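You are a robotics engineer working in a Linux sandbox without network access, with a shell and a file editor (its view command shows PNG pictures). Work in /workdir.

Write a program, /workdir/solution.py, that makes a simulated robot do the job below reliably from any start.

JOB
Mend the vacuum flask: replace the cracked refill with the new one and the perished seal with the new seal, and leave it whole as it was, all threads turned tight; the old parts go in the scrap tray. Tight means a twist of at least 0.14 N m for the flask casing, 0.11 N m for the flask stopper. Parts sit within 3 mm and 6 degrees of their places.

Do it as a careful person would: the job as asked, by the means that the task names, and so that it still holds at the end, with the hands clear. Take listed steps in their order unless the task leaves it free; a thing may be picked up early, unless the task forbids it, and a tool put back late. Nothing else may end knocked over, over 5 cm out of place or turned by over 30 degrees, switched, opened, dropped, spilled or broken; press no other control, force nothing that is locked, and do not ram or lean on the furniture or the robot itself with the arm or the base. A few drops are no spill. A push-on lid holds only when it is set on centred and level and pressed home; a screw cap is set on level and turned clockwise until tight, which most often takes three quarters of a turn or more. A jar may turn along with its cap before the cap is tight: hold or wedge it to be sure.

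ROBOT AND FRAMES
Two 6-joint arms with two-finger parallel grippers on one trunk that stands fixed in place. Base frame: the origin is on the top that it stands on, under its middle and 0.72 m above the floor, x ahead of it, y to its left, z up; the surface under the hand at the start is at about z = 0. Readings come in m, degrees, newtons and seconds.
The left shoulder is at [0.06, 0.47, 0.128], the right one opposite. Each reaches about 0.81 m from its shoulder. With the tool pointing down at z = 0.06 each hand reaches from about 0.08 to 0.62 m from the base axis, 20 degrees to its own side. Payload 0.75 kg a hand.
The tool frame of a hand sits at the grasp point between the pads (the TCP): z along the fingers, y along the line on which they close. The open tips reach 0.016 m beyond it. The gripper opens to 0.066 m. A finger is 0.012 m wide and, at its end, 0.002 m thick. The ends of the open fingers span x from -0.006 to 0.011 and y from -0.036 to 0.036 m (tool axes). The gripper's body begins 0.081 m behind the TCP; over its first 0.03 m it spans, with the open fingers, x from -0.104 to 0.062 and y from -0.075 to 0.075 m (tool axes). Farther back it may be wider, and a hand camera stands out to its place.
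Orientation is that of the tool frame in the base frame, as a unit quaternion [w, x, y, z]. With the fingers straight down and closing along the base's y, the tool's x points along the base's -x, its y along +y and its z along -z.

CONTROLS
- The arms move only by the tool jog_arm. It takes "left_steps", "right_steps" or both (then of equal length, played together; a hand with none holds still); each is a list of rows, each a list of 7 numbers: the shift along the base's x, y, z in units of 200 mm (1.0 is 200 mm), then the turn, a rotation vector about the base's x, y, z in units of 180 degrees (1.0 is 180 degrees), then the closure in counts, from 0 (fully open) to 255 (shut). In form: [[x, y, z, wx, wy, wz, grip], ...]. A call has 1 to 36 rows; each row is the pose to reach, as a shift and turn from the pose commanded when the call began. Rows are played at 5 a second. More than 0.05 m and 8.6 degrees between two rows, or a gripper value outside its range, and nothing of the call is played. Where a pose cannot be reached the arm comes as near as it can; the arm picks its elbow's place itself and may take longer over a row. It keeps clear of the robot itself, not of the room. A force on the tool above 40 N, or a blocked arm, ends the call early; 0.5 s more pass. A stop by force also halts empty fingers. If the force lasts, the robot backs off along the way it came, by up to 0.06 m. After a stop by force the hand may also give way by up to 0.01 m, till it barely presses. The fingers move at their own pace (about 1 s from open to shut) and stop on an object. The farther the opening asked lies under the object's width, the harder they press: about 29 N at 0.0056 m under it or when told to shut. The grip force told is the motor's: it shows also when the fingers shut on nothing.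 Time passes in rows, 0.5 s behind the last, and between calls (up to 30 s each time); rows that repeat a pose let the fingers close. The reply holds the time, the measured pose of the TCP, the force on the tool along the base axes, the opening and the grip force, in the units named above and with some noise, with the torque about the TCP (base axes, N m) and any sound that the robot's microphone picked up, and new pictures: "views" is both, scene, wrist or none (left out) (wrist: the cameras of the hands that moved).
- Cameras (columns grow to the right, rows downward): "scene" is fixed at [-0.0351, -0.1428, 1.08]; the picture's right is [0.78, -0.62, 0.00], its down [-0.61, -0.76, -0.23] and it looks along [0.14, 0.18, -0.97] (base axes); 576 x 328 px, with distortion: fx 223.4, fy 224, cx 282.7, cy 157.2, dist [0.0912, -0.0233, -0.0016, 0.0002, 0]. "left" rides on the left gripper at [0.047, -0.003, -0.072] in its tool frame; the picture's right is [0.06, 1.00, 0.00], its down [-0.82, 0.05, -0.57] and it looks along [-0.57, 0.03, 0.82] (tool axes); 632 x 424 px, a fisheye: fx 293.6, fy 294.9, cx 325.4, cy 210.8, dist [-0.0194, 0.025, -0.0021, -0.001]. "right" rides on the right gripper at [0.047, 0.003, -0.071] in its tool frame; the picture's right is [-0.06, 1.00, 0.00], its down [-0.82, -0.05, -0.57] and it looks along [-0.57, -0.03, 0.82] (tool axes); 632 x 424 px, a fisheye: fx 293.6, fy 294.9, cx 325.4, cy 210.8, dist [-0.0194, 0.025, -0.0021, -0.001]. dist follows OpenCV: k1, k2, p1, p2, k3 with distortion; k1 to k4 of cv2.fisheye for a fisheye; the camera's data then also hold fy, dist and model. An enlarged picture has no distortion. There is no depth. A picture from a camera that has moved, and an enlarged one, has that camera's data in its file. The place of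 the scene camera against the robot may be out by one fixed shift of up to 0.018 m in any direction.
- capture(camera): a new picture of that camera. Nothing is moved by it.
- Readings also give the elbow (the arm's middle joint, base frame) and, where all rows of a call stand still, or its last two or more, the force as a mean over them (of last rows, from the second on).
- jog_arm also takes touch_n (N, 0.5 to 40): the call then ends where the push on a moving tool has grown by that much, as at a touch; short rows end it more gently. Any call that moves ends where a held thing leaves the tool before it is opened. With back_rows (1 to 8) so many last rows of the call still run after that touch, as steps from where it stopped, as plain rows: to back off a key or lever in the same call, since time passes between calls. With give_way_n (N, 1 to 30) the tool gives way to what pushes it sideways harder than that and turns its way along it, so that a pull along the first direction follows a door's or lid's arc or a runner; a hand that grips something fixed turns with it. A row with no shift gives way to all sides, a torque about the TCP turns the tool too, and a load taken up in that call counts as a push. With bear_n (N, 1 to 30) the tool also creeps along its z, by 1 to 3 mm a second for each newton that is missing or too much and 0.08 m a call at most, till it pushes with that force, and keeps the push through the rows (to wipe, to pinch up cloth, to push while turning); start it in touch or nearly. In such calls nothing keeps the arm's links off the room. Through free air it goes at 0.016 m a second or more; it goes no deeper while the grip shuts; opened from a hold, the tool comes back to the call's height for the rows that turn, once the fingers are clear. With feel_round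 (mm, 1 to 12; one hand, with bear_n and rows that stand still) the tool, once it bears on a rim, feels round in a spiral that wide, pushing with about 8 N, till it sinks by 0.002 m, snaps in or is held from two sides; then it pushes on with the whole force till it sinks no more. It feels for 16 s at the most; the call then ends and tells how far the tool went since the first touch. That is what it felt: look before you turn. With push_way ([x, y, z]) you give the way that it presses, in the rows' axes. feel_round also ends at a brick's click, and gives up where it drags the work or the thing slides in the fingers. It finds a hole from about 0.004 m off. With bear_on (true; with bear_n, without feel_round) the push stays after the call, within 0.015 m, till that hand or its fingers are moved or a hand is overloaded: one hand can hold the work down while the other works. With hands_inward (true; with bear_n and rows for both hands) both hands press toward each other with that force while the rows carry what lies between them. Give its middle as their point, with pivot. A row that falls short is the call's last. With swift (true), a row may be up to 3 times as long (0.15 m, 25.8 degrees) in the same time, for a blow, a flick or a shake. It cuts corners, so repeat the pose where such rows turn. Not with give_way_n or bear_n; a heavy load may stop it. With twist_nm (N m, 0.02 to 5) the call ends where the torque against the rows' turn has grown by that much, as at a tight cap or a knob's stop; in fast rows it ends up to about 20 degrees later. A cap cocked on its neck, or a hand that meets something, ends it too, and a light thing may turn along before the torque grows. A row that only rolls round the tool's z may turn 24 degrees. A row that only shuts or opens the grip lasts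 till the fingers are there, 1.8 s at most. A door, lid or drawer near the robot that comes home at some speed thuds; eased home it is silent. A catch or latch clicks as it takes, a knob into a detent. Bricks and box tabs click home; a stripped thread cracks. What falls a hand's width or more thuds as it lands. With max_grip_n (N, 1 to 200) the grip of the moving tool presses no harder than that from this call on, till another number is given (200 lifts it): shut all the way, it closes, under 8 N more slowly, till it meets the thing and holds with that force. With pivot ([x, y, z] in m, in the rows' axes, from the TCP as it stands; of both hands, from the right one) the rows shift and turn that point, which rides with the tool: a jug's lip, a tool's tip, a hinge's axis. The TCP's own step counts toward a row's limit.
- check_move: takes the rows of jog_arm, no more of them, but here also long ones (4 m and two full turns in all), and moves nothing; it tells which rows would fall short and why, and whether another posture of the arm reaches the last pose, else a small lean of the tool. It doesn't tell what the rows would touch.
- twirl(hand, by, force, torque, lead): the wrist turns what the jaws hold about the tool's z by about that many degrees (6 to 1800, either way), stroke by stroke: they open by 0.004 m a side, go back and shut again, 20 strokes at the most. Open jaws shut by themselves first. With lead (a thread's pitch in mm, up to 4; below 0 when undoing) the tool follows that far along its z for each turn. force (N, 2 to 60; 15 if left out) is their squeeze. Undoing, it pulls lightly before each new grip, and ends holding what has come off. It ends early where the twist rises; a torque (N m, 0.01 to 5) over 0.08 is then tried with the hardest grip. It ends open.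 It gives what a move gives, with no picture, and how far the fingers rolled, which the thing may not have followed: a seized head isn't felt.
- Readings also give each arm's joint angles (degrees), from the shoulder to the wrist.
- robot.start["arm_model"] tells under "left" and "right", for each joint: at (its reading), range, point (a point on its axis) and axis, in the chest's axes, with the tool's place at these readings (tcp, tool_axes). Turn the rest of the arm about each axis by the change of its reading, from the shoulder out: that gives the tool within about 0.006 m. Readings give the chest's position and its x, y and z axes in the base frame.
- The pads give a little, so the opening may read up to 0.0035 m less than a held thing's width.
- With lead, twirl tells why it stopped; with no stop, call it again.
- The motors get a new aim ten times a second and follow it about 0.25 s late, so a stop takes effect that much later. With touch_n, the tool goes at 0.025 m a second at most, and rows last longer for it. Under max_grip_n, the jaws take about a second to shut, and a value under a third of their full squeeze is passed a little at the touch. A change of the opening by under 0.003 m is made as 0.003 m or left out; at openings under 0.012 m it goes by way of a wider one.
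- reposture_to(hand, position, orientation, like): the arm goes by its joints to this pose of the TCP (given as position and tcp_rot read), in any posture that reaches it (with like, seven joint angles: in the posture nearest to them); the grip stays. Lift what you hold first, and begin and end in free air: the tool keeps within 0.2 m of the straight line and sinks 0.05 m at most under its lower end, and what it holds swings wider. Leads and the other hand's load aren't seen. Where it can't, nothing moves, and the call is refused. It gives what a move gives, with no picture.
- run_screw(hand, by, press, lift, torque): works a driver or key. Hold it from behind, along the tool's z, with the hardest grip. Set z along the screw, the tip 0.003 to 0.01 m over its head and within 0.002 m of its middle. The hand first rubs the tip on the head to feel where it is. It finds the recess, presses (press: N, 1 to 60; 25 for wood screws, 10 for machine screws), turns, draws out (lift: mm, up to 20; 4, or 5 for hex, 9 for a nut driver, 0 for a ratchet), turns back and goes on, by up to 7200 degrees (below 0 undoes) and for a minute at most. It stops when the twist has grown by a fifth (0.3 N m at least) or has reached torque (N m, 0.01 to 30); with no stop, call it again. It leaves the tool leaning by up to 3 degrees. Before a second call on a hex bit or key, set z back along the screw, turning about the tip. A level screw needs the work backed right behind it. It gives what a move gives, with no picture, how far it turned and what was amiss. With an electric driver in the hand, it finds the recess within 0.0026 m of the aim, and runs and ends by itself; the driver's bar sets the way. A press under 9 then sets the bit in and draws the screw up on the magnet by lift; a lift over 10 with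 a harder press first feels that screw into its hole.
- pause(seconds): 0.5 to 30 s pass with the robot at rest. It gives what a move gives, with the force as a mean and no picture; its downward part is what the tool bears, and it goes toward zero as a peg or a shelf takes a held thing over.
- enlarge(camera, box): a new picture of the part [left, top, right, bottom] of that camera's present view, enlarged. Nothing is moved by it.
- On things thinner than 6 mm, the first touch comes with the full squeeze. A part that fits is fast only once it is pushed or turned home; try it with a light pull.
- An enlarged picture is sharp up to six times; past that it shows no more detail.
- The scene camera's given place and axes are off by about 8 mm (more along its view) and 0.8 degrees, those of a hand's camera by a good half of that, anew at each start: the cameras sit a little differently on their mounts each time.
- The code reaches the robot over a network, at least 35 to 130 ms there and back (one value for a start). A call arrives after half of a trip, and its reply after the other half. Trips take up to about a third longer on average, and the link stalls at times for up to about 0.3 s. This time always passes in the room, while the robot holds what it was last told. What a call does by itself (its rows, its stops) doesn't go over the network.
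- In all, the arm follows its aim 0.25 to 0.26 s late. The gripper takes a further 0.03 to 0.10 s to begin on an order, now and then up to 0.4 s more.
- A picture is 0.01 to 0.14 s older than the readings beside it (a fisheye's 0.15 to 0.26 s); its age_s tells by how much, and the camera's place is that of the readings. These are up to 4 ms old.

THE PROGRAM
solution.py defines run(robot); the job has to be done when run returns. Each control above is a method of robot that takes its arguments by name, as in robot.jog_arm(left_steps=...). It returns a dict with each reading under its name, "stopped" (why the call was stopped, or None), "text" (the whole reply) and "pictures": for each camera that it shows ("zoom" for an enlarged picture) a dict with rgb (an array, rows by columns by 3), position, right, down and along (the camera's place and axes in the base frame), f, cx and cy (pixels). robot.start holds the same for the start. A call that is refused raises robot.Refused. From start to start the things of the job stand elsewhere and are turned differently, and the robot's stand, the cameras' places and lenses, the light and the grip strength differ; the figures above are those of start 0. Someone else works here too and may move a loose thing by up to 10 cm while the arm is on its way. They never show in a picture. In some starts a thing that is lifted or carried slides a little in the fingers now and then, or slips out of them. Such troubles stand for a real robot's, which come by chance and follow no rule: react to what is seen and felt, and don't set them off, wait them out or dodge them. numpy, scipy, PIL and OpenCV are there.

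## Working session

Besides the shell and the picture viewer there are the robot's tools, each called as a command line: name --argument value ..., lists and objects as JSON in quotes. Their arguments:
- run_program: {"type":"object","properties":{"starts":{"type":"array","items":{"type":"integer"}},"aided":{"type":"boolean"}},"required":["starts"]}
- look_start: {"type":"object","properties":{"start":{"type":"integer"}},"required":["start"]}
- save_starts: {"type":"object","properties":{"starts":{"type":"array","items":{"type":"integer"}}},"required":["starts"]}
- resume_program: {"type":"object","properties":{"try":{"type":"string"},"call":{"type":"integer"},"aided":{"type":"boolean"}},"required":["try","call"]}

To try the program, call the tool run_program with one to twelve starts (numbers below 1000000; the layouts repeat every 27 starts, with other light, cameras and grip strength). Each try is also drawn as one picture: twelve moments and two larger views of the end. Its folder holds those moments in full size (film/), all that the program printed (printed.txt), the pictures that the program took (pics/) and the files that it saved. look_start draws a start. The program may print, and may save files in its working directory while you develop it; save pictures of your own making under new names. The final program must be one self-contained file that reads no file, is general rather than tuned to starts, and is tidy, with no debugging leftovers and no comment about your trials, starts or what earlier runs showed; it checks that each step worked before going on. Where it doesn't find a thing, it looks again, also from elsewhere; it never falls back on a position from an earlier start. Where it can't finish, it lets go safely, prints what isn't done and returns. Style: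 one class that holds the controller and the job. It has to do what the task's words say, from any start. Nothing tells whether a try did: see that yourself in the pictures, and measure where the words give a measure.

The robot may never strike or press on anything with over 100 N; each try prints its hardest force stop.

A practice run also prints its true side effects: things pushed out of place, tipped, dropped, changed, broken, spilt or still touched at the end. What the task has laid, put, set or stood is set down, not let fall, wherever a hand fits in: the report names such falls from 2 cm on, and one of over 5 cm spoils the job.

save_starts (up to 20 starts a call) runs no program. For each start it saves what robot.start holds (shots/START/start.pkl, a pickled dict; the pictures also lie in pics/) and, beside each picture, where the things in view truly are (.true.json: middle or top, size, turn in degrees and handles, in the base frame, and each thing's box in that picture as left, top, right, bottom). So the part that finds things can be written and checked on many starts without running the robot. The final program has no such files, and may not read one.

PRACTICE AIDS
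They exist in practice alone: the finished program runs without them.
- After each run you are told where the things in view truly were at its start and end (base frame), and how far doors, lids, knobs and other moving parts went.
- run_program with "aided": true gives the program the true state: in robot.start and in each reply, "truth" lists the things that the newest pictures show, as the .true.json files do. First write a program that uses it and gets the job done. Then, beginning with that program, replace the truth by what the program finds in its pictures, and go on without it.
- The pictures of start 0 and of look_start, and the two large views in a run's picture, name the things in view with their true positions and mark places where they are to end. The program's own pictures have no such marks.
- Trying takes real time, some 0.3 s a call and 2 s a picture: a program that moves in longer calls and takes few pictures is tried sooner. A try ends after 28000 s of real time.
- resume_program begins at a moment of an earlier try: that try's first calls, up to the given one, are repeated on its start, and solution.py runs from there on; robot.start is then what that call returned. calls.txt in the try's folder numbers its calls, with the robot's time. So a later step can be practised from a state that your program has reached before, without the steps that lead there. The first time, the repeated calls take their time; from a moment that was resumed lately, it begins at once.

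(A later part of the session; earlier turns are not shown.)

```bash
cd /workdir; cat src/a_head.py src/b_parts.py; sed -n 1,330p src/e_ctrl.py
```

```text
"""Mends the vacuum flask with two arms.

The hand on the side of the spare parts (the worker) handles things from above;
the hand on the side of the scrap tray (the holder) steadies the foot and takes
the old parts away. Things are found in the pictures of the hand cameras, and
each close look also refines a model of where the hands truly are.
"""
from itertools import takewhile
from types import SimpleNamespace as Record

import cv2
import numpy as np
from scipy.ndimage import distance_transform_edt
from scipy.optimize import least_squares
from scipy.spatial import ConvexHull
from scipy.spatial.distance import cdist
from scipy.spatial.transform import Rotation

UP = np.array([0.0, 0.0, 1.0])
OPEN, SHUT = 0, 255

# ---- The robot (metres; points of a hand are in its tool frame) ----

SHOULDER = {"left": np.array([0.06, 0.47, 0.128]), "right": np.array([0.06, -0.47, 0.128])}
JOINT_SIGN = {"left": np.array([-1, 1, 1, -1, 1, -1]), "right": np.ones(6)}
JOINT_LOW = np.radians([-170, -100, 38, -165, -100, -168])
JOINT_HIGH = np.radians([170, 66, 168, 165, 122, 168])
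# How far a joint's command may lead it either way before friction lets it follow.
JOINT_PLAY = np.radians([0.14, 0.38, 0.27, 0.16, 0.16, 0.12])
STRAIGHT_WRIST = np.radians(11)
UPPER_ARM, ELBOW_KINK = np.hypot(0.3, 0.05955), np.arctan2(0.05955, 0.3)
FOREARM, WRIST_TO_TCP = 0.3, 0.1997
WIDEST = 0.066
FINGERTIPS = np.array([0.0025, 0.0, 0.016])
PINCH = np.array([0.001, 0.0, 0.016])
CAMERA_AT = {"left": np.array([0.0472, -0.0028, -0.0715]), "right": np.array([0.0472, 0.0028, -0.0715])}
CAMERA_AXES = {
    "left": np.array([[0.06, 0.9982, 0.0], [-0.8174, 0.0492, -0.574], [-0.573, 0.0344, 0.8188]]).T,
    "right": np.array([[-0.06, 0.9982, 0.0], [-0.8174, -0.0492, -0.574], [-0.573, -0.0344, 0.8188]]).T,
}
# Corners of a finger from its tip; the first five lie on the outline that the camera sees.
FINGER = 1e-3 * np.array([
    [14.05, 23.15, -46.7], [5, 1.6, 0], [5, 0, 0], [-5, 0, 0], [-21.9, 4.8, -46.5],
    [-5, 1.6, 0], [33, 31, -58], [33, 6, -58], [-31, 31, -58], [-31, 5, -58], [33, 31, -85], [-31, 5, -85]])
# Balls (x, y, z, radius) that cover one finger, and the rest of the hand.
FINGER_BALLS = 1e-3 * np.array([
    [2.5, 2, 10, 6], [3, 6, -4, 11], [4, 11, -24, 18], [-12, 17, -45, 18], [20, 17, -45, 18], [0, 17, -68, 22]])
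HAND_BALLS = 1e-3 * np.array([
    [0, -55, -88, 26], [0, -20, -88, 26], [0, 20, -88, 26], [0, 55, -88, 26], [53, 0, -85, 17],
    [-80, 0, -120, 36], [-45, 0, -120, 25], [0, 0, -120, 38], [0, 0, -160, 38], [0, 0, -200, 42]])
POST_RADIUS, POST_HEIGHT = 0.055, 0.08
SHAFT_FOOT, SHAFT_WAY, SHAFT_RADIUS = np.array([0.0, 0.0, 0.06]), np.array([-0.287, 0.0, 0.958]), 0.03
# Usual size of an arm's errors: six joint offsets, a shift of its base, a turn of its camera.
ERROR_SIZE = np.r_[np.radians([1.5, 0.8, 0.8, 3, 3, 2]), [0.004] * 3, np.radians([0.5] * 3)]
# How much they change from one posture to the next.
ERROR_DRIFT = np.r_[np.radians([0.1, 0.15, 0.15, 0.35, 0.35, 0.35]), [0.0004] * 3, np.radians([0.02] * 3)]

# ---- The parts ----


def round_part(profile, rims, flanks=(), marks=(), grip=0.0, squeeze=200, wall=0.0):
    """A turned part, measured from the middle of its base.

    profile: its outer (radius, height) from the base up; rims: (radius, height) of its visible edges;
    flanks: (radius, from, to) of its straight sides; marks: (tone, height, ring, other ring), where
    the first ring of radii has more of that tone than the other one when it is seen from above.
    It is taken at the height grip: across its body or, as a seal stays round so, by its wall to that depth.
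    """
    radius = max(radius for radius, _ in profile)
    return Record(profile=profile, rims=rims, flanks=flanks, marks=marks, radius=radius, height=profile[-1][1],
                  grip=grip, squeeze=squeeze, aside=np.array([0, 0.0155 * bool(wall), wall]),
                  gape=0.022 if wall else WIDEST, stand_back=0.03 if profile[-1][0] > 0.03 else 0.0,
                  widths=(0.0015, 0.014) if wall else (2 * radius - 0.005, 2 * radius + 0.002))


def ring_seal(colour):
    marks = [(colour, 0.012, (0.013, 0.019), other) for other in ((0, 0.009), (0.023, 0.03))]
    return round_part([(0.0205, 0), (0.0205, 0.012)], [(0.0205, 0), (0.0203, 0.0118), (0.0115, 0.012)],
                      marks=marks, grip=0.012, squeeze=15, wall=0.006)


NEW_SEAL, OLD_SEAL = ring_seal("pale"), ring_seal("brown")
REFILL = round_part(
    [(0.0235, 0), (0.0235, 0.116), (0.0145, 0.131), (0.0145, 0.1405), (0.0155, 0.141), (0.0155, 0.145)],
    [(0.0233, 0.005), (0.0233, 0.1155), (0.0156, 0.1443), (0.0122, 0.144)], [(0.0232, 0.005, 0.113)],
    [("light", 0.145, (0.012, 0.016), (0, 0.01)), ("light", 0.145, (0.018, 0.03), (0, 0.01))], grip=0.09, squeeze=20)
# The casing keeps its stopper and its cup on throughout.
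CASING = round_part(
    [(0.031, 0), (0.031, 0.179)],
    [(0.031, 0.0003), (0.031, 0.07), (0.031, 0.1), (0.031, 0.131), (0.0307, 0.1787)], [(0.031, 0.001, 0.176)],
    [("red", 0.006, (0, 0.031), (0.045, 0.06)), ("pale", 0.179, (0, 0.03), (0.04, 0.055))], grip=0.111)

# The flask at each stage: whole, without its casing, without the seal as well, and its foot alone.
FLASK = round_part(
    [(0.031, 0), (0.031, 0.203)],
    [(0.0312, 0.0005), (0.031, 0.024), (0.031, 0.094), (0.031, 0.124), (0.031, 0.155), (0.0307, 0.2027)],
    [(0.0312, 0.001, 0.023), (0.031, 0.025, 0.2)],
    [("red", 0.03, (0, 0.031), (0.045, 0.06)), ("pale", 0.203, (0, 0.03), (0.04, 0.055))], grip=0.135)
BODY = [(0.031, 0), (0.031, 0.024), (0.0265, 0.0245), (0.0265, 0.036), (0.0235, 0.0365), (0.0235, 0.128),
        (0.0145, 0.143)]
SEALED = round_part(
    BODY + [(0.0145, 0.149), (0.0205, 0.1495), (0.0205, 0.161)],
    [(0.0306, 0.024), (0.0235, 0.1275), (0.0205, 0.149), (0.0203, 0.1608), (0.0115, 0.161)], [(0.0235, 0.04, 0.126)],
    [("light", 0.161, ring, (0, 0.01)) for ring in ((0.013, 0.019), (0.022, 0.03))], grip=0.161, wall=0.005)
UNSEALED = round_part(
    BODY + [(0.0145, 0.1525), (0.0155, 0.153), (0.0155, 0.157)],
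    [(0.0233, 0.1275), (0.0156, 0.1563), (0.0122, 0.156)], [(0.0232, 0.04, 0.125)],
    [("light", 0.157, ring, (0, 0.01)) for ring in ((0.012, 0.016), (0.018, 0.03))], grip=0.157, wall=0.005)
FOOT = round_part(
    [(0.029, 0), (0.031, 0.002), (0.031, 0.024), (0.0269, 0.0245), (0.0269, 0.036)],
    [(0.029, 0.0002), (0.0306, 0.024), (0.0261, 0.0357), (0.0245, 0.036)],
    [(0.0311, 0.003, 0.022), (0.0269, 0.025, 0.034)], [("light", 0.024, (0.04, 0.055), (0, 0.029))], grip=0.01)
# Heights over the base of the foot.
SOCKET_FLOOR, CASING_SEAT, THREAD_START, SEAL_SEAT = 0.012, 0.024, 0.03, 0.149

# Each thing's name and shape, and the shape that the flask has with it.
THINGS = [("flask", FLASK, None), ("casing", CASING, FLASK), ("new refill", REFILL, UNSEALED),
          ("new seal", NEW_SEAL, SEALED), ("cracked refill", REFILL, UNSEALED), ("perished seal", OLD_SEAL, SEALED)]
TRAY_SIZE, TRAY_RIM, TRAY_FLOOR = np.array([0.23, 0.15]), 0.03, 0.004

# ---- The room ----

MAP_CORNER, MAP_CELL, MAP_SHAPE = np.array([-0.35, -0.65]), 0.0025, (380, 520)
CLUTTER_HEIGHT, SAFE_HEIGHT = 0.27, 0.32
# How far ahead an arm may go: a wall may stand behind the table.
FARTHEST = 0.52
# Where the left hand looks from (x, y, bearing, dip); the right hand's stations mirror these.
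STATIONS = [(0.14, 0.11, -90, 72), (0.14, 0.15, -90, 90), (0.05, 0.24, -20, 95), (0.14, 0.27, -90, 90),
            (0.28, 0.22, 0, 88), (0.22, 0.4, -90, 90)]
MORE_STATIONS = [(0.1, 0.33, -60, 90), (0.2, 0.13, -40, 90), (0.3, 0.35, -130, 90), (0.12, 0.2, -130, 85)]

# ---- The job ----

HOVER, LIFTED = 0.015, 0.29
ANY_DIP = (90, 75, 60, 50)
MOVING_RISK = 0.7
# How the holder takes a part of the flask from the side: it comes in by points that lie so far back and up.
SIDE_WAY = ((0.075, 0.035), (0.045, 0.006), (-0.004, 0.0))
FOOT_HOLD = Record(shape=FOOT, base=0.0, height=0.013, dip=30)
REFILL_HOLD = Record(shape=REFILL, base=SOCKET_FLOOR, height=0.08, dip=10)
# How far beside the tray's long axis the old parts are laid: the first choice, then the others.
REFILL_LINES, SEAL_LINES = (0.02, 0.008), (-0.035, -0.026, -0.045)
# Degrees that the casing turns with each grip; the twists (N m) at which it is tight, and surely home.
STROKE, TIGHT, HOME_TWIST = 70, 0.14, 0.38


class FlaskMender:
    """The controller of both arms, and the job."""

    def __init__(self, robot):
        self.robot = robot
        self.reading = dict(robot.start)
        # What is believed of both arms' errors and of the things' places, and the covariance of that.
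        self.belief = np.zeros(24 + 3 * len(THINGS))
        self.doubt = np.diag(np.r_[ERROR_SIZE, ERROR_SIZE, np.zeros(3 * len(THINGS))] ** 2)
        self.hands = []
        for first, side, mirror in ((0, "left", 1), (12, "right", -1)):
            self.hands.append(Record(
                side=side, mirror=mirror, slots=np.arange(first, first + 12), errors=self.belief[first:first + 12],
                tips_seen=(FINGERTIPS - CAMERA_AT[side]) @ CAMERA_AXES[side], lens=robot.start["pictures"][side],
                closure=OPEN, load=None, last_look=np.zeros(6), slack=np.zeros(6)))
        self.things = []
        for first, (name, shape, stage) in zip(range(24, len(self.belief), 3), THINGS):
            self.things.append(Record(name=name, shape=shape, stage=stage, slots=np.arange(first, first + 3),
                                      place=self.belief[first:first + 3], standing=False, lying=None))
        self.flask, self.casing, self.refill, self.seal, self.old_refill, self.old_seal = self.things
        self.overviews, self.obstacles, self.random = [], [], np.random.default_rng(0)
        self.in_trouble = self.refitting = False
        self.worker = self.holder = self.work = self.holder_rest = self.closed_height = self.tray_side = None
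        self.tray = self.bare = self.clutter = self.off_table = None

    # ---- Readings and the model of the arms ----

    def call(self, control, **arguments):
        reply = getattr(self.robot, control)(**arguments)
        self.reading.update(reply)
        return reply

    @staticmethod
    def require(condition, complaint):
        if not condition:
            raise RuntimeError(complaint)

    def other(self, hand):
        return self.hands[hand is self.hands[0]]

    def opening(self, hand):
        return self.reading[hand.side + "_opening"]

    def read_pose(self, hand):
        w, x, y, z = self.reading[hand.side + "_tcp_rot"]
        return np.array(self.reading[hand.side + "_position"]), Rotation.from_quat([x, y, z, w]).as_matrix()

    def joints(self, hand):
        """The joint angles as read, sharpened by the finer reading of the tool's pose."""
        told = np.radians(np.delete(self.reading[hand.side + "_joint angles"], 2))
        sharp = inverse(hand.side, *self.read_pose(hand), told[3])
        return sharp if np.abs(sharp - told).max() < 0.03 else told

    def pose(self, hand, joints=None, errors=None):
        """Where the pinch point truly is, and the tool's true axes."""
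        joints = self.joints(hand) if joints is None else joints
        errors = hand.errors if errors is None else errors
        tcp, axes = forward(hand.side, joints + errors[:6])[:2]
        return tcp + errors[6:9] + axes @ PINCH, axes

    def solve(self, hand, point, axes, forearm_roll=0.0):
        """The joint readings that truly put the pinch point there; NaN where the arm can't."""
        joints = inverse(hand.side, point - axes @ PINCH - hand.errors[6:9], axes, forearm_roll) - hand.errors[:6]
        within = ((joints > JOINT_LOW) & (joints < JOINT_HIGH)).all(-1, keepdims=True)
        return np.where(within, joints, np.nan)

    def camera(self, hand, joints, errors=None):
        errors = hand.errors if errors is None else errors
        point, axes = self.pose(hand, joints, errors)
        camera_axes = axes @ turned(errors[9:]) @ CAMERA_AXES[hand.side]
        return point + axes @ (FINGERTIPS - PINCH) - camera_axes @ hand.tips_seen, camera_axes

    def load_pose(self, hand):
        """The base and the axis of what the hand holds."""
        point, axes = self.pose(hand)
        return point + axes @ hand.load.base, axes @ hand.load.axis

    def fresh_view(self, hand, picture):
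        view = make_view(picture)
        view.hand, view.joints, view.opening, view.load = hand, self.joints(hand), self.opening(hand), hand.load
        return self.place_view(view)

    def place_view(self, view):
        """Gives a view the true place of its camera, and of the fingers, the load and the post in front of it."""
        hand, load = view.hand, view.load
        view.eye, view.axes = self.camera(hand, view.joints)
        point, axes = self.pose(hand, view.joints)
        corners = FINGER + FINGERTIPS - PINCH + [0, view.opening / 2, 0]
        shaft = SHAFT_FOOT + grid([-0.03, 0.03], [-0.03, 0.03]).reshape(-1, 1, 3) + np.outer([0.04, 0.6], SHAFT_WAY)
        solids = [point + (corners * [1, side, 1]) @ axes.T for side in (-1, 1)] + [shaft.reshape(-1, 3)]
        if load:
            ring = load.base + load.shape.radius * toward(np.arange(0, 360, 30))[:, :2] @ across(load.axis)
            solids.append(point + np.vstack([ring, ring + load.axis * load.shape.height]) @ axes.T)
        view.screens = [ConvexHull(solid).equations - [0, 0, 0, 0.0005] for solid in solids]
        return view

    # ---- Plain moves ----

    def play(self, hand, poses, closure=None, **options):
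        """Sets the fingers and takes the tool through poses (as read), one to a row; true if a twist ended that."""
        tcp, axes = self.read_pose(hand)
        poses = [pose for pair in zip([(tcp, axes), *poses], poses) for pose in poses_between(*pair, 0.048, 0.145)]
        if closure is not None:
            hand.closure, poses = closure, [(tcp, axes), *poses]
        postures = inverse(hand.side, *map(np.array, zip((tcp, axes), *poses)), self.joints(hand)[3])
        for change in np.nan_to_num(np.diff(postures, axis=0)):
            hand.slack = np.clip(hand.slack + change, -JOINT_PLAY, JOINT_PLAY)
        for first in range(0, len(poses), 36):
            part = poses[first:first + 36]
            rows = [np.r_[(p - tcp) / 0.2, turn_between(axes, a) / np.pi].tolist() + [hand.closure] for p, a in part]
            stopped = self.call("jog_arm", **{hand.side + "_steps": rows}, views="none", **options)["stopped"]
            if stopped:
                self.require("torque grew" in stopped, stopped)
                return True
            tcp, axes = part[-1]
        return False

    def nudge(self, hand, shift, turn=(0, 0, 0), step=0.02):
        """Shifts and turns the tool along a straight line; returns both as one vector."""
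        tcp, axes = self.read_pose(hand)
        self.play(hand, poses_between((tcp, axes), (tcp + shift, turned(turn) @ axes), step, 0.12))
        return np.r_[shift, turn]

    def glide(self, hand, point, axes, step=0.02):
        """Heads straight for a true pose. A joint that turns back is asked for its play on top."""
        now = self.joints(hand)
        change = inverse(hand.side, point - axes @ PINCH - hand.errors[6:9], axes, now[3]) - hand.errors[:6] - now
        self.require(np.isfinite(change).all(), f"the {hand.side} hand can't reach its aim")
        change += (np.sign(change) * JOINT_PLAY - hand.slack) * np.minimum(1, np.abs(change) / np.radians(0.15)) ** 2
        (tcp, start), (aim, end) = forward(hand.side, now)[:2], forward(hand.side, now + change)[:2]
        return self.nudge(hand, aim - tcp, turn_between(start, end), step)

    def settle(self, hand, point, axes, within=0.001):
        """Goes to a true pose nearby and works off what the soft joints leave over."""
        for _ in range(6):
            now, now_axes = self.pose(hand)
            miss, askew = np.linalg.norm((point - now) * [1, 1, 0.6]), np.linalg.norm(turn_between(now_axes, axes))
            if miss < within and askew < 6 * within + 0.003:
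                return
            self.glide(hand, point, axes)

    def go_straight(self, hand, point, axes, within=0.001, step=0.02):
        """A straight way in short stretches, each of which corrects the last one's drift."""
        start = self.pose(hand)[0]
        count = int(np.linalg.norm(point - start) / step) + 1
        for k in range(1, count + 1):
            self.glide(hand, start + (point - start) * k / count, axes, step / 3)
        self.settle(hand, point, axes, within)

    def rise(self, hand, height):
        """Takes the pinch straight up to a height, or as near to that as the arm reaches."""
        point, axes = self.pose(hand)
        rises = np.linspace(0, height - point[2], 16)
        reachable = np.isfinite(self.solve(hand, point + np.outer(rises, UP), axes, self.joints(hand)[3])).all(-1)
        rise = rises[reachable].max(initial=0)
        if rise > 0.004:
            self.go_straight(hand, point + rise * UP, axes, 0.004, 0.03)

    def push_down(self, hand, point, axes, force=4, step=0.003):
        """Lowers the pinch toward a point; true if it bears on something with that force first. It then eases off."""
        free, push, stalls, strain = 5.0, 0.0, 0, np.zeros(6)
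        while self.pose(hand)[0][2] > point[2] + 0.0005:
            height = self.pose(hand)[0][2]
            if stalls < 2 and push < free + 8:
                strain += self.glide(hand, np.r_[point[:2], height - step], axes)
            else:
                strain += self.nudge(hand, -0.0025 * UP)
            push = self.reading[hand.side + "_ft_force"][2]
            if height - self.pose(hand)[0][2] > step / 2 and push < free + 4:
                free, stalls, strain = max(push, 0), 0, np.zeros(6)
                continue
            stalls += 1
            if push - free > force + 10 * (stalls == 1) or push > 32 or stalls > 5 + force / 1.5:
                self.nudge(hand, -0.8 * strain[:3], -0.8 * strain[3:], 0.005)
                return True
        return False

    def lean_down(self, hand):
        """Leans lightly on a standing thing that the hand holds, as the joints might else creep and lift it."""
        for _ in range(7):
            if self.reading[hand.side + "_ft_force"][2] < 4:
                self.nudge(hand, -0.003 * UP)

    def grip(self, hand, width, force=200):
        """Opens the fingers to a width or, with none, shuts them on what is between them."""
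        self.play(hand, [self.read_pose(hand)], closure_for(width), max_grip_n=force)

    def roll(self, hand, degrees, **options):
        """Grips hard and turns the last joint alone, anticlockwise above zero; true if a twist ended that."""
        tcp, axes = self.read_pose(hand)
        angles = np.radians(np.r_[np.linspace(0, degrees, int(abs(degrees) / 6) + 2)[1:], degrees])
        return self.play(hand, [(tcp, axes @ about(2, -angle)) for angle in angles], SHUT, max_grip_n=200, **options)

    # ---- Keeping clear ----

    def balls(self, hand, joints, load=None):
        """Balls (x, y, z, radius) that cover the hand, its load and, last of all, nine for the arm."""
        tcp, axes, elbow, wrist = forward(hand.side, joints + hand.errors[:6])
        finger = FINGER_BALLS + [0, WIDEST / 2, 0, 0]
        local = np.vstack([finger, finger * [1, -1, 1, 1], HAND_BALLS] + ([] if load is None else [load.balls]))
        middles = [tcp[..., None, :] + np.einsum("...ij,kj->...ki", axes, local[:, :3])]
        for start, end, shares in ((wrist, elbow, [0.15, 0.3, 0.45, 0.6, 0.8]),
                                   (elbow, SHOULDER[hand.side], [0, 0.2, 0.4, 0.6])):
            middles.append(start[..., None, :] + (end - start)[..., None, :] * np.array(shares)[:, None])
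        middles = np.concatenate(middles, -2) + hand.errors[6:9]
        radii = np.r_[local[:, 3], [0.04] * 5, [0.055] * 4]
        return np.concatenate([middles, np.broadcast_to(radii[:, None], middles.shape[:-1] + (1,))], -1)

    def room_at(self, points, ignore=(), clutter=True):
        """The distance of points from the wall, the post, the tray, the job's things and whatever else is there."""
        gaps = [FARTHEST - points[..., 0], gap_to_cylinder(points, SHAFT_FOOT, POST_RADIUS, POST_HEIGHT),
                np.linalg.norm(np.cross(points - SHAFT_FOOT, SHAFT_WAY), axis=-1) - SHAFT_RADIUS]
        gaps += [gap_to_cylinder(points, thing.place, thing.shape.radius, thing.place[2] + thing.shape.height)
                 for thing in self.things if thing.standing and thing.name not in [other.name for other in ignore]]
        gaps += [gap_to_cylinder(points, top, 0.05, top[2]) for top in self.obstacles]
        if self.tray is not None:
            gaps.append(gap_to_prism(gap_to_tray(self.tray, points), points, TRAY_RIM))
        if self.clutter is not None and clutter:
            gaps.append(gap_to_prism(on_map(self.clutter, points), points, CLUTTER_HEIGHT))
        return np.min(gaps, 0)

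    def clearance(self, hand, joints, ignore=(), load=None, others=None, table=False):
        """The least gap round the arm in each of these postures; -1 for one that it can't take.

        others are the balls of the other arm; left out, that arm counts where it now is.
        """
        balls = self.balls(hand, joints, load)
        middles, radii = balls[..., :3], balls[..., 3]
        gaps = self.room_at(middles, ignore)
        for side, shoulder in SHOULDER.items():
            part = slice(0, -9 if side == hand.side else None)
            for radius, height in ((0.105, 0.02), (0.097, 0.17)):
                beside = gap_to_cylinder(middles[..., part, :], shoulder, radius, height)
                gaps[..., part] = np.minimum(gaps[..., part], beside)
        other = self.other(hand)
        others = self.balls(other, self.joints(other), other.load) if others is None else others
        if len(others):
            gaps_between = cdist(np.nan_to_num(middles).reshape(-1, 3), others[:, :3]) - others[:, 3]
            gaps = np.minimum(gaps, gaps_between.min(1).reshape(gaps.shape))
        if table:
            gaps = np.minimum(gaps, middles[..., 2] + 0.016)
        return np.nan_to_num((gaps - radii).min(-1), nan=-1.0)

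    def rate_routes(self, hand, routes):
        """The cost and the least gap of routes, each given by the joint angles at its five corners."""
        legs = np.diff(routes, axis=1)
        postures = routes[:, :-1, None] + legs[:, :, None] * np.linspace(0.04, 1, 25)[:, None]
        gaps = self.clearance(hand, postures, load=hand.load, table=True)
        lengths = np.linalg.norm(legs * [1, 1, 1, 0.5, 0.5, 0.2], axis=-1)
        # With its wrist straight the arm keeps less closely to its way.
        straight = np.abs(postures[..., 4]) < STRAIGHT_WRIST
        tight = 8 * risk_of(gaps - 0.01 * straight) + 2 * straight
        costs = lengths.sum(1) + (tight.mean(2) * (lengths + 0.1)).sum(1) + 0.3 * tight.max((1, 2))
        # A load travels low, where a slip does least harm; an empty hand passes over whatever may have been moved.
        corners = self.pose(hand, routes)[0]
        heights, span = corners[:, 1:4, 2].mean(1), apart(corners[0, 0], corners[0, -1])
        costs += 8 * heights if hand.load else 60 * np.maximum(0.23 - heights, 0) * max(0, span - 0.06)
        return costs + 30 * np.maximum(corners[..., 2].max(1) - SAFE_HEIGHT - 0.04, 0), gaps.min((1, 2))

    def plan_route(self, hand, goal):
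        """The corners of a short way to the goal that keeps well clear of everything, and its least gap."""
        start = self.joints(hand)
        ends, end_axes = self.pose(hand, np.array([start, goal]))
        middle, middle_axes = self.pose(hand, (start + goal) / 2)
        detours = grid(*[[0, -0.06, 0.06, -0.13, 0.13]] * 2).reshape(-1, 3)
        routes = []
        for level in (0, 0.05, 0.1, 0.15, 0.19, 0.23, 0.27, 0.3, 0.33):
            raised = np.vstack([ends, middle + detours])
            raised[:, 2] = np.maximum(raised[:, 2], level)
            corners = self.solve(hand, raised, np.concatenate([end_axes, [middle_axes] * len(detours)]))
            corners[:2] = np.where(np.isnan(corners[:2]), [start, goal], corners[:2])
            routes += [[start, corners[0], via, corners[1], goal]
                       for via in [corners[:2].mean(0), *corners[2:]] if not np.isnan(via).any()]
        routes = np.array(routes)
        costs, gaps = self.rate_routes(hand, routes)
        end_gaps = self.clearance(hand, np.array([start, goal]), load=hand.load, table=True)
        # If the best of those is tighter than its ends, its corners are shifted at random till it isn't.
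        for spread in (0.25, 0.25, 0.15, 0.15, 0.08, 0.08):
            if gaps[costs.argmin()] > min(0.018, end_gaps.min() - 0.002):
                break
            routes = np.tile(routes[np.argsort(costs)[:5]], (40, 1, 1))
            shifts = self.random.normal(size=(195, 3, 6)) * [0.4, 0.6, 0.6, 1, 1, 1] * spread
            shifts *= self.random.random((195, 3, 1)) < 0.5
            routes[5:, 1:4] = np.clip(routes[5:, 1:4] + shifts, JOINT_LOW, JOINT_HIGH)
            costs, gaps = self.rate_routes(hand, routes)
        # A way may begin closer to something than it should, as long as it leads off from there.
        return routes[costs.argmin()], gaps[costs.argmin()] - min(0, end_gaps[0])

    def postures_along(self, hand, corners):
        """Joint angles along a route, one set for each row."""
        postures, pace = [], 0.02 if hand.load else 0.04
        for start, end in zip(corners[:-1], corners[1:]):
            tcps, turns = forward(hand.side, np.linspace(start, end, 41))[:2]
            shift = np.linalg.norm(np.diff(tcps, axis=0), axis=1).max()
            turn = max(np.linalg.norm(turn_between(a, b)) for a, b in zip(turns[:-1], turns[1:]))
            count = int(np.ceil(max(40 * shift / pace, 40 * turn / 0.13, np.abs(end - start).max() / 0.15) - 0.02))
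            postures += list(np.linspace(start, end, count + 1)[1:])
        return postures

    def is_at(self, hand, point, axes, within):
        now, now_axes = self.pose(hand)
        return np.linalg.norm(now - point) < within and np.linalg.norm(turn_between(now_axes, axes)) < 7 * within

    def travel(self, hand, point, axes, may_ask=True):
        """Takes the hand through free air to a true pose; where it is tight, it may ask the other to make way."""
        if self.is_at(hand, point, axes, 0.008):
            return
        goal = self.solve(hand, point, axes)
        if np.isnan(goal).any():
            goal = self.solve(hand, point, axes, np.pi)
        self.require(np.isfinite(goal).all(), f"the {hand.side} hand can't reach its aim")
        for _ in range(4):
            route, gap = self.plan_route(hand, goal)
            if gap < 0.012 and may_ask and self.make_way_for(hand):
                route, gap = self.plan_route(hand, goal)
            self.require(gap > -0.006, f"the {hand.side} hand has no free way")
            try:
                self.follow(hand, self.postures_along(hand, route))
            except RuntimeError as stop:
                # Whatever stops the hand where all seemed free is kept clear of for the rest of the step.
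                if "force" in str(stop) and self.clearance(hand, self.joints(hand), load=hand.load) > 0.012:
                    self.obstacles.append((self.load_pose(hand) if hand.load else self.pose(hand))[0] + 0.015 * UP)
                raise
            if self.is_at(hand, point, axes, 0.035):
                return
            # Where the arm has found no way on, it may find one from a little higher up.
            now, now_axes = self.pose(hand)
            higher = self.solve(hand, now + 0.02 * UP, now_axes, self.joints(hand)[3])
```

```bash
cd /workdir; cat dev/lg.py; python3 dev/lg.py 094_start483 112 175
```

```text
import pickle,glob,sys,numpy as np
from scipy.spatial.transform import Rotation as R
L=pickle.load(open(glob.glob(f'/workdir/runs/{sys.argv[1]}/log.pkl')[0],'rb'))['log']; a,b=map(int,sys.argv[2:4]); both=len(sys.argv)>4
for n,c,kw,r in L:
    if not a<=n<=b or c=='enlarge': continue
    side=[k[:-6] for k in kw if k.endswith('_steps')]
    if not side: print(n,c); continue
    s=side[0]; rows=kw[s+'_steps']
    def st(s): return f"{s[0]} p{np.round(np.array(r[s+'_position'])*1000,1)} o{r[s+'_opening']} g{r[s+'_grip_force']} F{r[s+'_ft_force']} T{r[s+'_wrist_torque']}"
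    print(n,len(rows),np.round(np.array(rows[-1][:3])*200,1),round(np.linalg.norm(rows[-1][3:6])*180,1),rows[-1][6],st(s),'|'+st('left' if s=='right' else 'right')[:26] if both else '',(r['stopped'] or '')[:50])
113 pause
115 2 [0. 0. 0.] 0.0 0 l p[257.2 179.9 248.8] o0.0659 g0.1 F[0.7, -1.4, 0.4] T[0.0, -0.06, -0.02]  
116 pause
118 2 [ 11.  -25.  -21.7] 1.1 0 l p[266.6 159.4 229.5] o0.0659 g0.1 F[-1.5, 3.8, -2.1] T[0.08, 0.11, 0.0]  
119 1 [ 0.1 -2.5  2.6] 0.8 0 l p[268.1 156.1 231.3] o0.0659 g0.1 F[-1.9, 3.7, -2.6] T[0.0, -0.08, -0.01]  
120 1 [-1.3  5.2  4. ] 0.3 0 l p[267.5 156.5 231.4] o0.0659 g0.1 F[1.3, -1.9, -0.6] T[-0.11, -0.08, -0.02]  
121 pause
123 2 [0. 0. 0.] 0.0 0 l p[267.4 156.6 231.7] o0.0659 g0.2 F[0.8, -2.0, -1.3] T[-0.07, -0.09, 0.04]  
124 1 [2.  2.9 0.2] 1.0 0 l p[269.3 158.2 232.5] o0.0659 g0.1 F[2.8, -4.7, 2.1] T[0.11, 0.08, 0.02]  
125 1 [-1.6  1.4 -0.2] 0.2 0 l p[268.3 160.2 231.7] o0.0659 g0.1 F[2.8, -6.5, 2.1] T[0.08, 0.11, 0.05]  
126 3 [ -0.2  -1.  -18.3] 0.5 0 l p[267.9 161.2 215.9] o0.0659 g0.0 F[1.4, -2.5, 2.0] T[0.1, 0.06, -0.01]  
127 3 [  0.1  -1.9 -19.8] 0.6 0 l p[267.1 161.6 202.3] o0.0659 g0.1 F[0.7, -1.1, 2.2] T[0.08, 0.09, -0.01]  
128 4 [  1.   -1.7 -20.1] 0.7 0 l p[268.  160.  181.8] o0.0659 g0.0 F[-0.2, -0.3, 2.7] T[0.1, 0.1, 0.02]  
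129 3 [ -0.1  -0.3 -16. ] 0.4 0 l p[268.6 158.9 166. ] o0.0659 g0.1 F[0.5, -0.3, 1.9] T[0.1, 0.08, 0.04]  
130 3 [ -0.9   0.7 -16.7] 0.2 0 l p[267.2 160.1 148.7] o0.0659 g0.2 F[0.4, -0.9, 1.9] T[0.08, 0.11, 0.02]  
131 pause
133 6 [1.  0.7 3.5] 34.8 0 l p[266.1 159.9 146.7] o0.0659 g0.0 F[0.0, -1.3, 0.2] T[0.06, -0.01, 0.0]  
134 1 [ 2.9 -0.1  5.2] 0.4 0 l p[268.1 161.3 148.3] o0.0659 g0.0 F[-0.7, 1.1, -2.2] T[-0.13, 0.0, 0.0]  
135 14 [0. 0. 0.] 70.0 255 l p[263.6 160.  152.7] o0.0555 g32.4 F[-5.5, 3.7, -2.7] T[0.19, -0.07, -0.25]  
136 pause
137 2 [0. 0. 0.] 0.0 0 l p[266.8 161.3 152.9] o0.0655 g0.3 F[-2.5, 3.1, -1.5] T[0.08, 0.12, -0.01]  
138 3 [-24.8  10.    6.6] 0.3 0 l p[248.4 169.4 156.4] o0.0655 g0.0 F[3.0, -4.9, 0.4] T[-0.02, -0.06, 0.0]  
139 1 [-3.1 -1.   6.3] 0.4 0 l p[243.9 170.7 160. ] o0.0655 g0.0 F[1.3, -1.7, -1.5] T[-0.11, -0.12, -0.06]  
140 3 [ 0.3 -0.2 29.6] 0.2 0 l p[244.4 169.5 190. ] o0.0655 g0.1 F[1.9, -1.0, -2.8] T[-0.06, -0.11, 0.01]  
141 3 [-0.1  1.4 28.4] 0.4 0 l p[243.3 171.  217.2] o0.0655 g0.1 F[0.7, 0.1, -2.6] T[-0.08, -0.05, 0.01]  
142 3 [ 1.7 -1.  27. ] 0.7 0 l p[245.2 169.2 249.4] o0.0655 g0.1 F[-1.4, 3.1, -2.5] T[-0.08, -0.1, 0.02]  
143 2 [0. 0. 0.] 0.0 0 l p[245.6 168.8 250.4] o0.0655 g0.1 F[-2.1, 3.8, -2.5] T[-0.04, -0.09, -0.03]  
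144 pause
146 2 [0. 0. 0.] 0.0 0 l p[245.7 168.6 250.7] o0.0655 g0.2 F[-1.8, 3.0, -1.7] T[-0.09, -0.08, 0.02]  
147 pause
149 6 [ 5.4 14.1 -3.6] 34.8 0 l p[251.6 180.1 244.3] o0.0655 g0.1 F[2.0, -5.4, 1.7] T[0.12, 0.05, 0.01]  
150 2 [ 18.7 -24.6 -14.3] 1.2 0 l p[266.1 160.  233.7] o0.0655 g0.0 F[-2.1, 3.0, -2.0] T[0.12, 0.11, -0.01]  
151 1 [ 1.5 -2.4 -1.6] 0.4 0 l p[268.6 157.5 231.9] o0.0655 g0.1 F[-2.2, 4.4, -1.8] T[0.12, 0.06, -0.02]  
152 pause
154 2 [0. 0. 0.] 0.0 0 l p[268.9 157.1 232.2] o0.0655 g0.0 F[-1.8, 3.4, -0.7] T[0.05, 0.09, 0.02]  
155 1 [1.8 0.8 0.2] 0.8 0 l p[271.4 157.7 232.6] o0.0655 g0.1 F[-1.7, 3.7, -2.3] T[-0.01, -0.01, 0.02]  
156 3 [ -0.2   0.7 -19.4] 0.8 0 l p[271.4 157.7 216.4] o0.0655 g0.1 F[1.4, -0.8, 2.1] T[0.07, 0.11, 0.01]  
157 3 [  0.4  -0.1 -17.1] 0.5 0 l p[271.8 157.2 200.3] o0.0655 g0.1 F[-0.4, -0.3, 2.7] T[0.1, 0.08, -0.01]  
158 3 [ -0.2   0.2 -17.6] 0.4 0 l p[271.8 157.  182.4] o0.0655 g0.1 F[1.0, -0.3, 1.8] T[0.08, 0.11, 0.02]  
159 3 [ -0.2   0.3 -16.4] 0.5 0 l p[271.3 158.4 164.1] o0.0655 g0.1 F[0.8, -2.1, 2.0] T[0.07, 0.11, 0.03]  
160 3 [  0.3  -1.2 -14.8] 0.3 0 l p[272.6 158.1 150.2] o0.0655 g0.0 F[1.2, -0.2, 2.4] T[0.11, 0.08, 0.0]  
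161 1 [-1.8 -1.3 -0.9] 0.7 0 l p[271.8 156.9 148.9] o0.0655 g0.1 F[0.3, -0.7, 1.8] T[0.13, 0.03, 0.0]  
162 1 [-3.  -1.4  4.9] 0.5 255 r p[264.2 151.1  17.5] o0.0611 g33.0 F[7.3, 9.2, 2.4] T[-0.09, 0.03, 0.1]  
163 1 [ 0.  0. -3.] 0.0 255 r p[263.9 150.8  17.4] o0.0611 g32.6 F[4.6, 7.1, 4.5] T[-0.23, 0.06, 0.17]  
164 pause
166 6 [-1.8  2.3  5.9] 35.0 0 l p[269.4 157.8 147.9] o0.0655 g0.0 F[1.5, -1.1, -0.3] T[-0.1, 0.02, 0.05]  
167 1 [1.7 0.9 1.6] 0.9 0 l p[270.  158.2 148.3] o0.0655 g0.0 F[2.4, -3.6, 0.5] T[0.08, 0.11, 0.02]  
168 14 [0. 0. 0.] 70.0 255 l p[262.1 159.3 151.6] o0.0466 g33.2 F[-5.9, 5.8, -2.7] T[-0.06, 0.04, -0.25]  
169 pause
170 2 [0. 0. 0.] 0.0 0 l p[267.3 160.5 152.2] o0.0659 g0.3 F[-1.2, 2.1, 0.9] T[0.09, 0.14, -0.01]  
171 3 [-22.5   9.7   8.1] 0.2 0 l p[248.4 166.7 158.3] o0.0655 g0.1 F[1.7, -4.0, 0.2] T[-0.08, -0.06, 0.04]  
172 1 [-3.6  2.3  2. ] 0.6 0 l p[246.7 169.2 160.1] o0.0655 g0.0 F[2.9, -4.4, -0.3] T[-0.14, -0.12, 0.0]  
173 4 [ 1.2 -1.9 32. ] 0.6 0 l p[245.7 170.1 187.5] o0.0655 g0.0 F[0.7, -0.5, -2.6] T[-0.1, -0.12, 0.0]  
174 4 [ 1.8 -0.4 31.2] 1.0 0 l p[246.2 167.1 218.1] o0.0655 g0.1 F[-0.8, 0.2, -2.5] T[-0.1, -0.02, 0.02]  
175 3 [ 1.6  1.3 25.9] 1.4 0 l p[247.3 169.7 247.8] o0.0655 g0.1 F[-0.9, 1.2, -2.8] T[-0.14, -0.02, -0.03]  
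```

```bash
cd /workdir; sed -n 245,326p src/g_skills.py
```

```text
        """The holder looks at what stands on the work spot, comes in level and grips a part of it."""
        hand, flask, way = self.holder, self.flask, toward(self.work.bearing)
        axes = attitude(self.work.bearing, hold.dip)
        self.back_out()
        first, second, last = (UP * (hold.height + up) - back * way for back, up in SIDE_WAY)
        self.travel(hand, flask.place + first, axes)
        self.require(self.measure(hand, flask), "the flask is no longer in its place")
        self.settle(hand, flask.place + second, axes, 0.0015)
        self.require(self.measure(hand, flask), "the flask is no longer in its place")
        self.go_straight(hand, flask.place + last, axes)
        self.grip(hand, 0, hold.shape.squeeze)
        self.require(self.feels(hand, hold.shape), f"the holder missed the {thing.name}")
        self.lean_down(hand)
        if flask.shape is FOOT:
            self.measure(hand, flask)
        self.hold(hand, thing, flask.place + UP * hold.base, shape=hold.shape)
        self.holder_rest = self.joints(hand)

    def back_out(self):
        """If the holder is at the flask, it opens and leaves the way it came."""
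        hand = self.holder
        point, axes = self.pose(hand)
        if apart(point, self.flask.place) < 0.04 and point[2] < 0.16:
            self.grip(hand, WIDEST)
            hand.load = None
            self.go_straight(hand, point - 0.065 * toward(self.work.bearing) + 0.025 * UP, axes, 0.004, 0.03)

    def send_holder_off(self):
        """The holder leaves the flask for its own side, so that nothing is hidden by it or leans on it."""
        if self.work:
            self.back_out()
            self.make_way_for(self.worker)

    def swing_back(self, way):
        """With the worker's fingers open round the casing, the holder rights the foot and the worker swings back."""
        hand, flask = self.worker, self.flask
        self.grip(hand, WIDEST)
        if apart(self.pose(hand)[0], flask.place) > 0.012 or self.pose(hand)[0][2] > FLASK.grip + 0.025:
            self.put(self.casing, flask.place + UP * (CASING_SEAT + self.casing_height() - self.closed_height), 0.002)
            self.casing.standing = False
            self.reach_round(hand, self.casing, self.at_work())
        if np.linalg.norm(self.pose(self.holder, self.holder_rest)[0] - self.pose(self.holder)[0]) > 0.0025:
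            self.glide(self.holder, *self.pose(self.holder, self.holder_rest))
            self.lean_down(self.holder)
        self.settle(hand, self.casing_middle(), self.at_work(-way * STROKE / 2), 0.0015)

    def stroke(self, way, **options):
        """One turn of the worker's wrist on the casing: way 1 undoes it, -1 does it up; true if a twist ended it."""
        self.swing_back(way)
        twisted = self.roll(self.worker, way * STROKE, **options)
        self.require(self.feels(self.worker, CASING) and self.feels(self.holder, FOOT), "a hand has lost the flask")
        return twisted

    def nip_up(self):
        """Turns the casing on in small steps; true once it stands against its stop."""
        hand, twists = self.worker, [0.0]
        self.swing_back(-1)
        while len(twists) < 32 and (len(twists) < 10 or max(twists[-3:]) > TIGHT):
            self.roll(hand, -2 if twists[-1] < HOME_TWIST else 0)
            twists.append(self.reading[hand.side + "_wrist_torque"][2])
            if np.mean(twists[-2:]) > HOME_TWIST - 0.02 or sum(twist > 1.6 * TIGHT for twist in twists) > 14:
                self.debug_twists(twists)
                self.roll(hand, 2)
                print(f"The casing is tight at {twists[-1]:.2f} N m.")
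                return True
        self.debug_twists(twists)
        return False

    def lower_on_foot(self, seat, axes):
        """Lowers the worker's load from just over the held foot to its seat, steered by the holder's camera."""
        hand, name = self.worker, self.worker.load.thing.name
        for offset in (0, 0.001, -0.001, 0.002, -0.002):
            miss = offset * toward(self.work.bearing)
            for height in (0.052, 0.044):
                self.settle(hand, *self.upright(hand, self.held_foot() + miss + UP * height, axes))
                self.require(self.sight_load(self.holder, hand, 0.045), f"the {name} can't be seen over the foot")
            self.push_down(hand, *self.upright(hand, self.held_foot() + miss + UP * (seat - 0.004), axes), force=6)
            if self.load_pose(hand)[0][2] - self.held_foot()[2] < seat + 0.0025:
                return
            self.rise(hand, self.pose(hand)[0][2] + 0.012)
        raise RuntimeError(f"the {name} doesn't go home on the foot")
```

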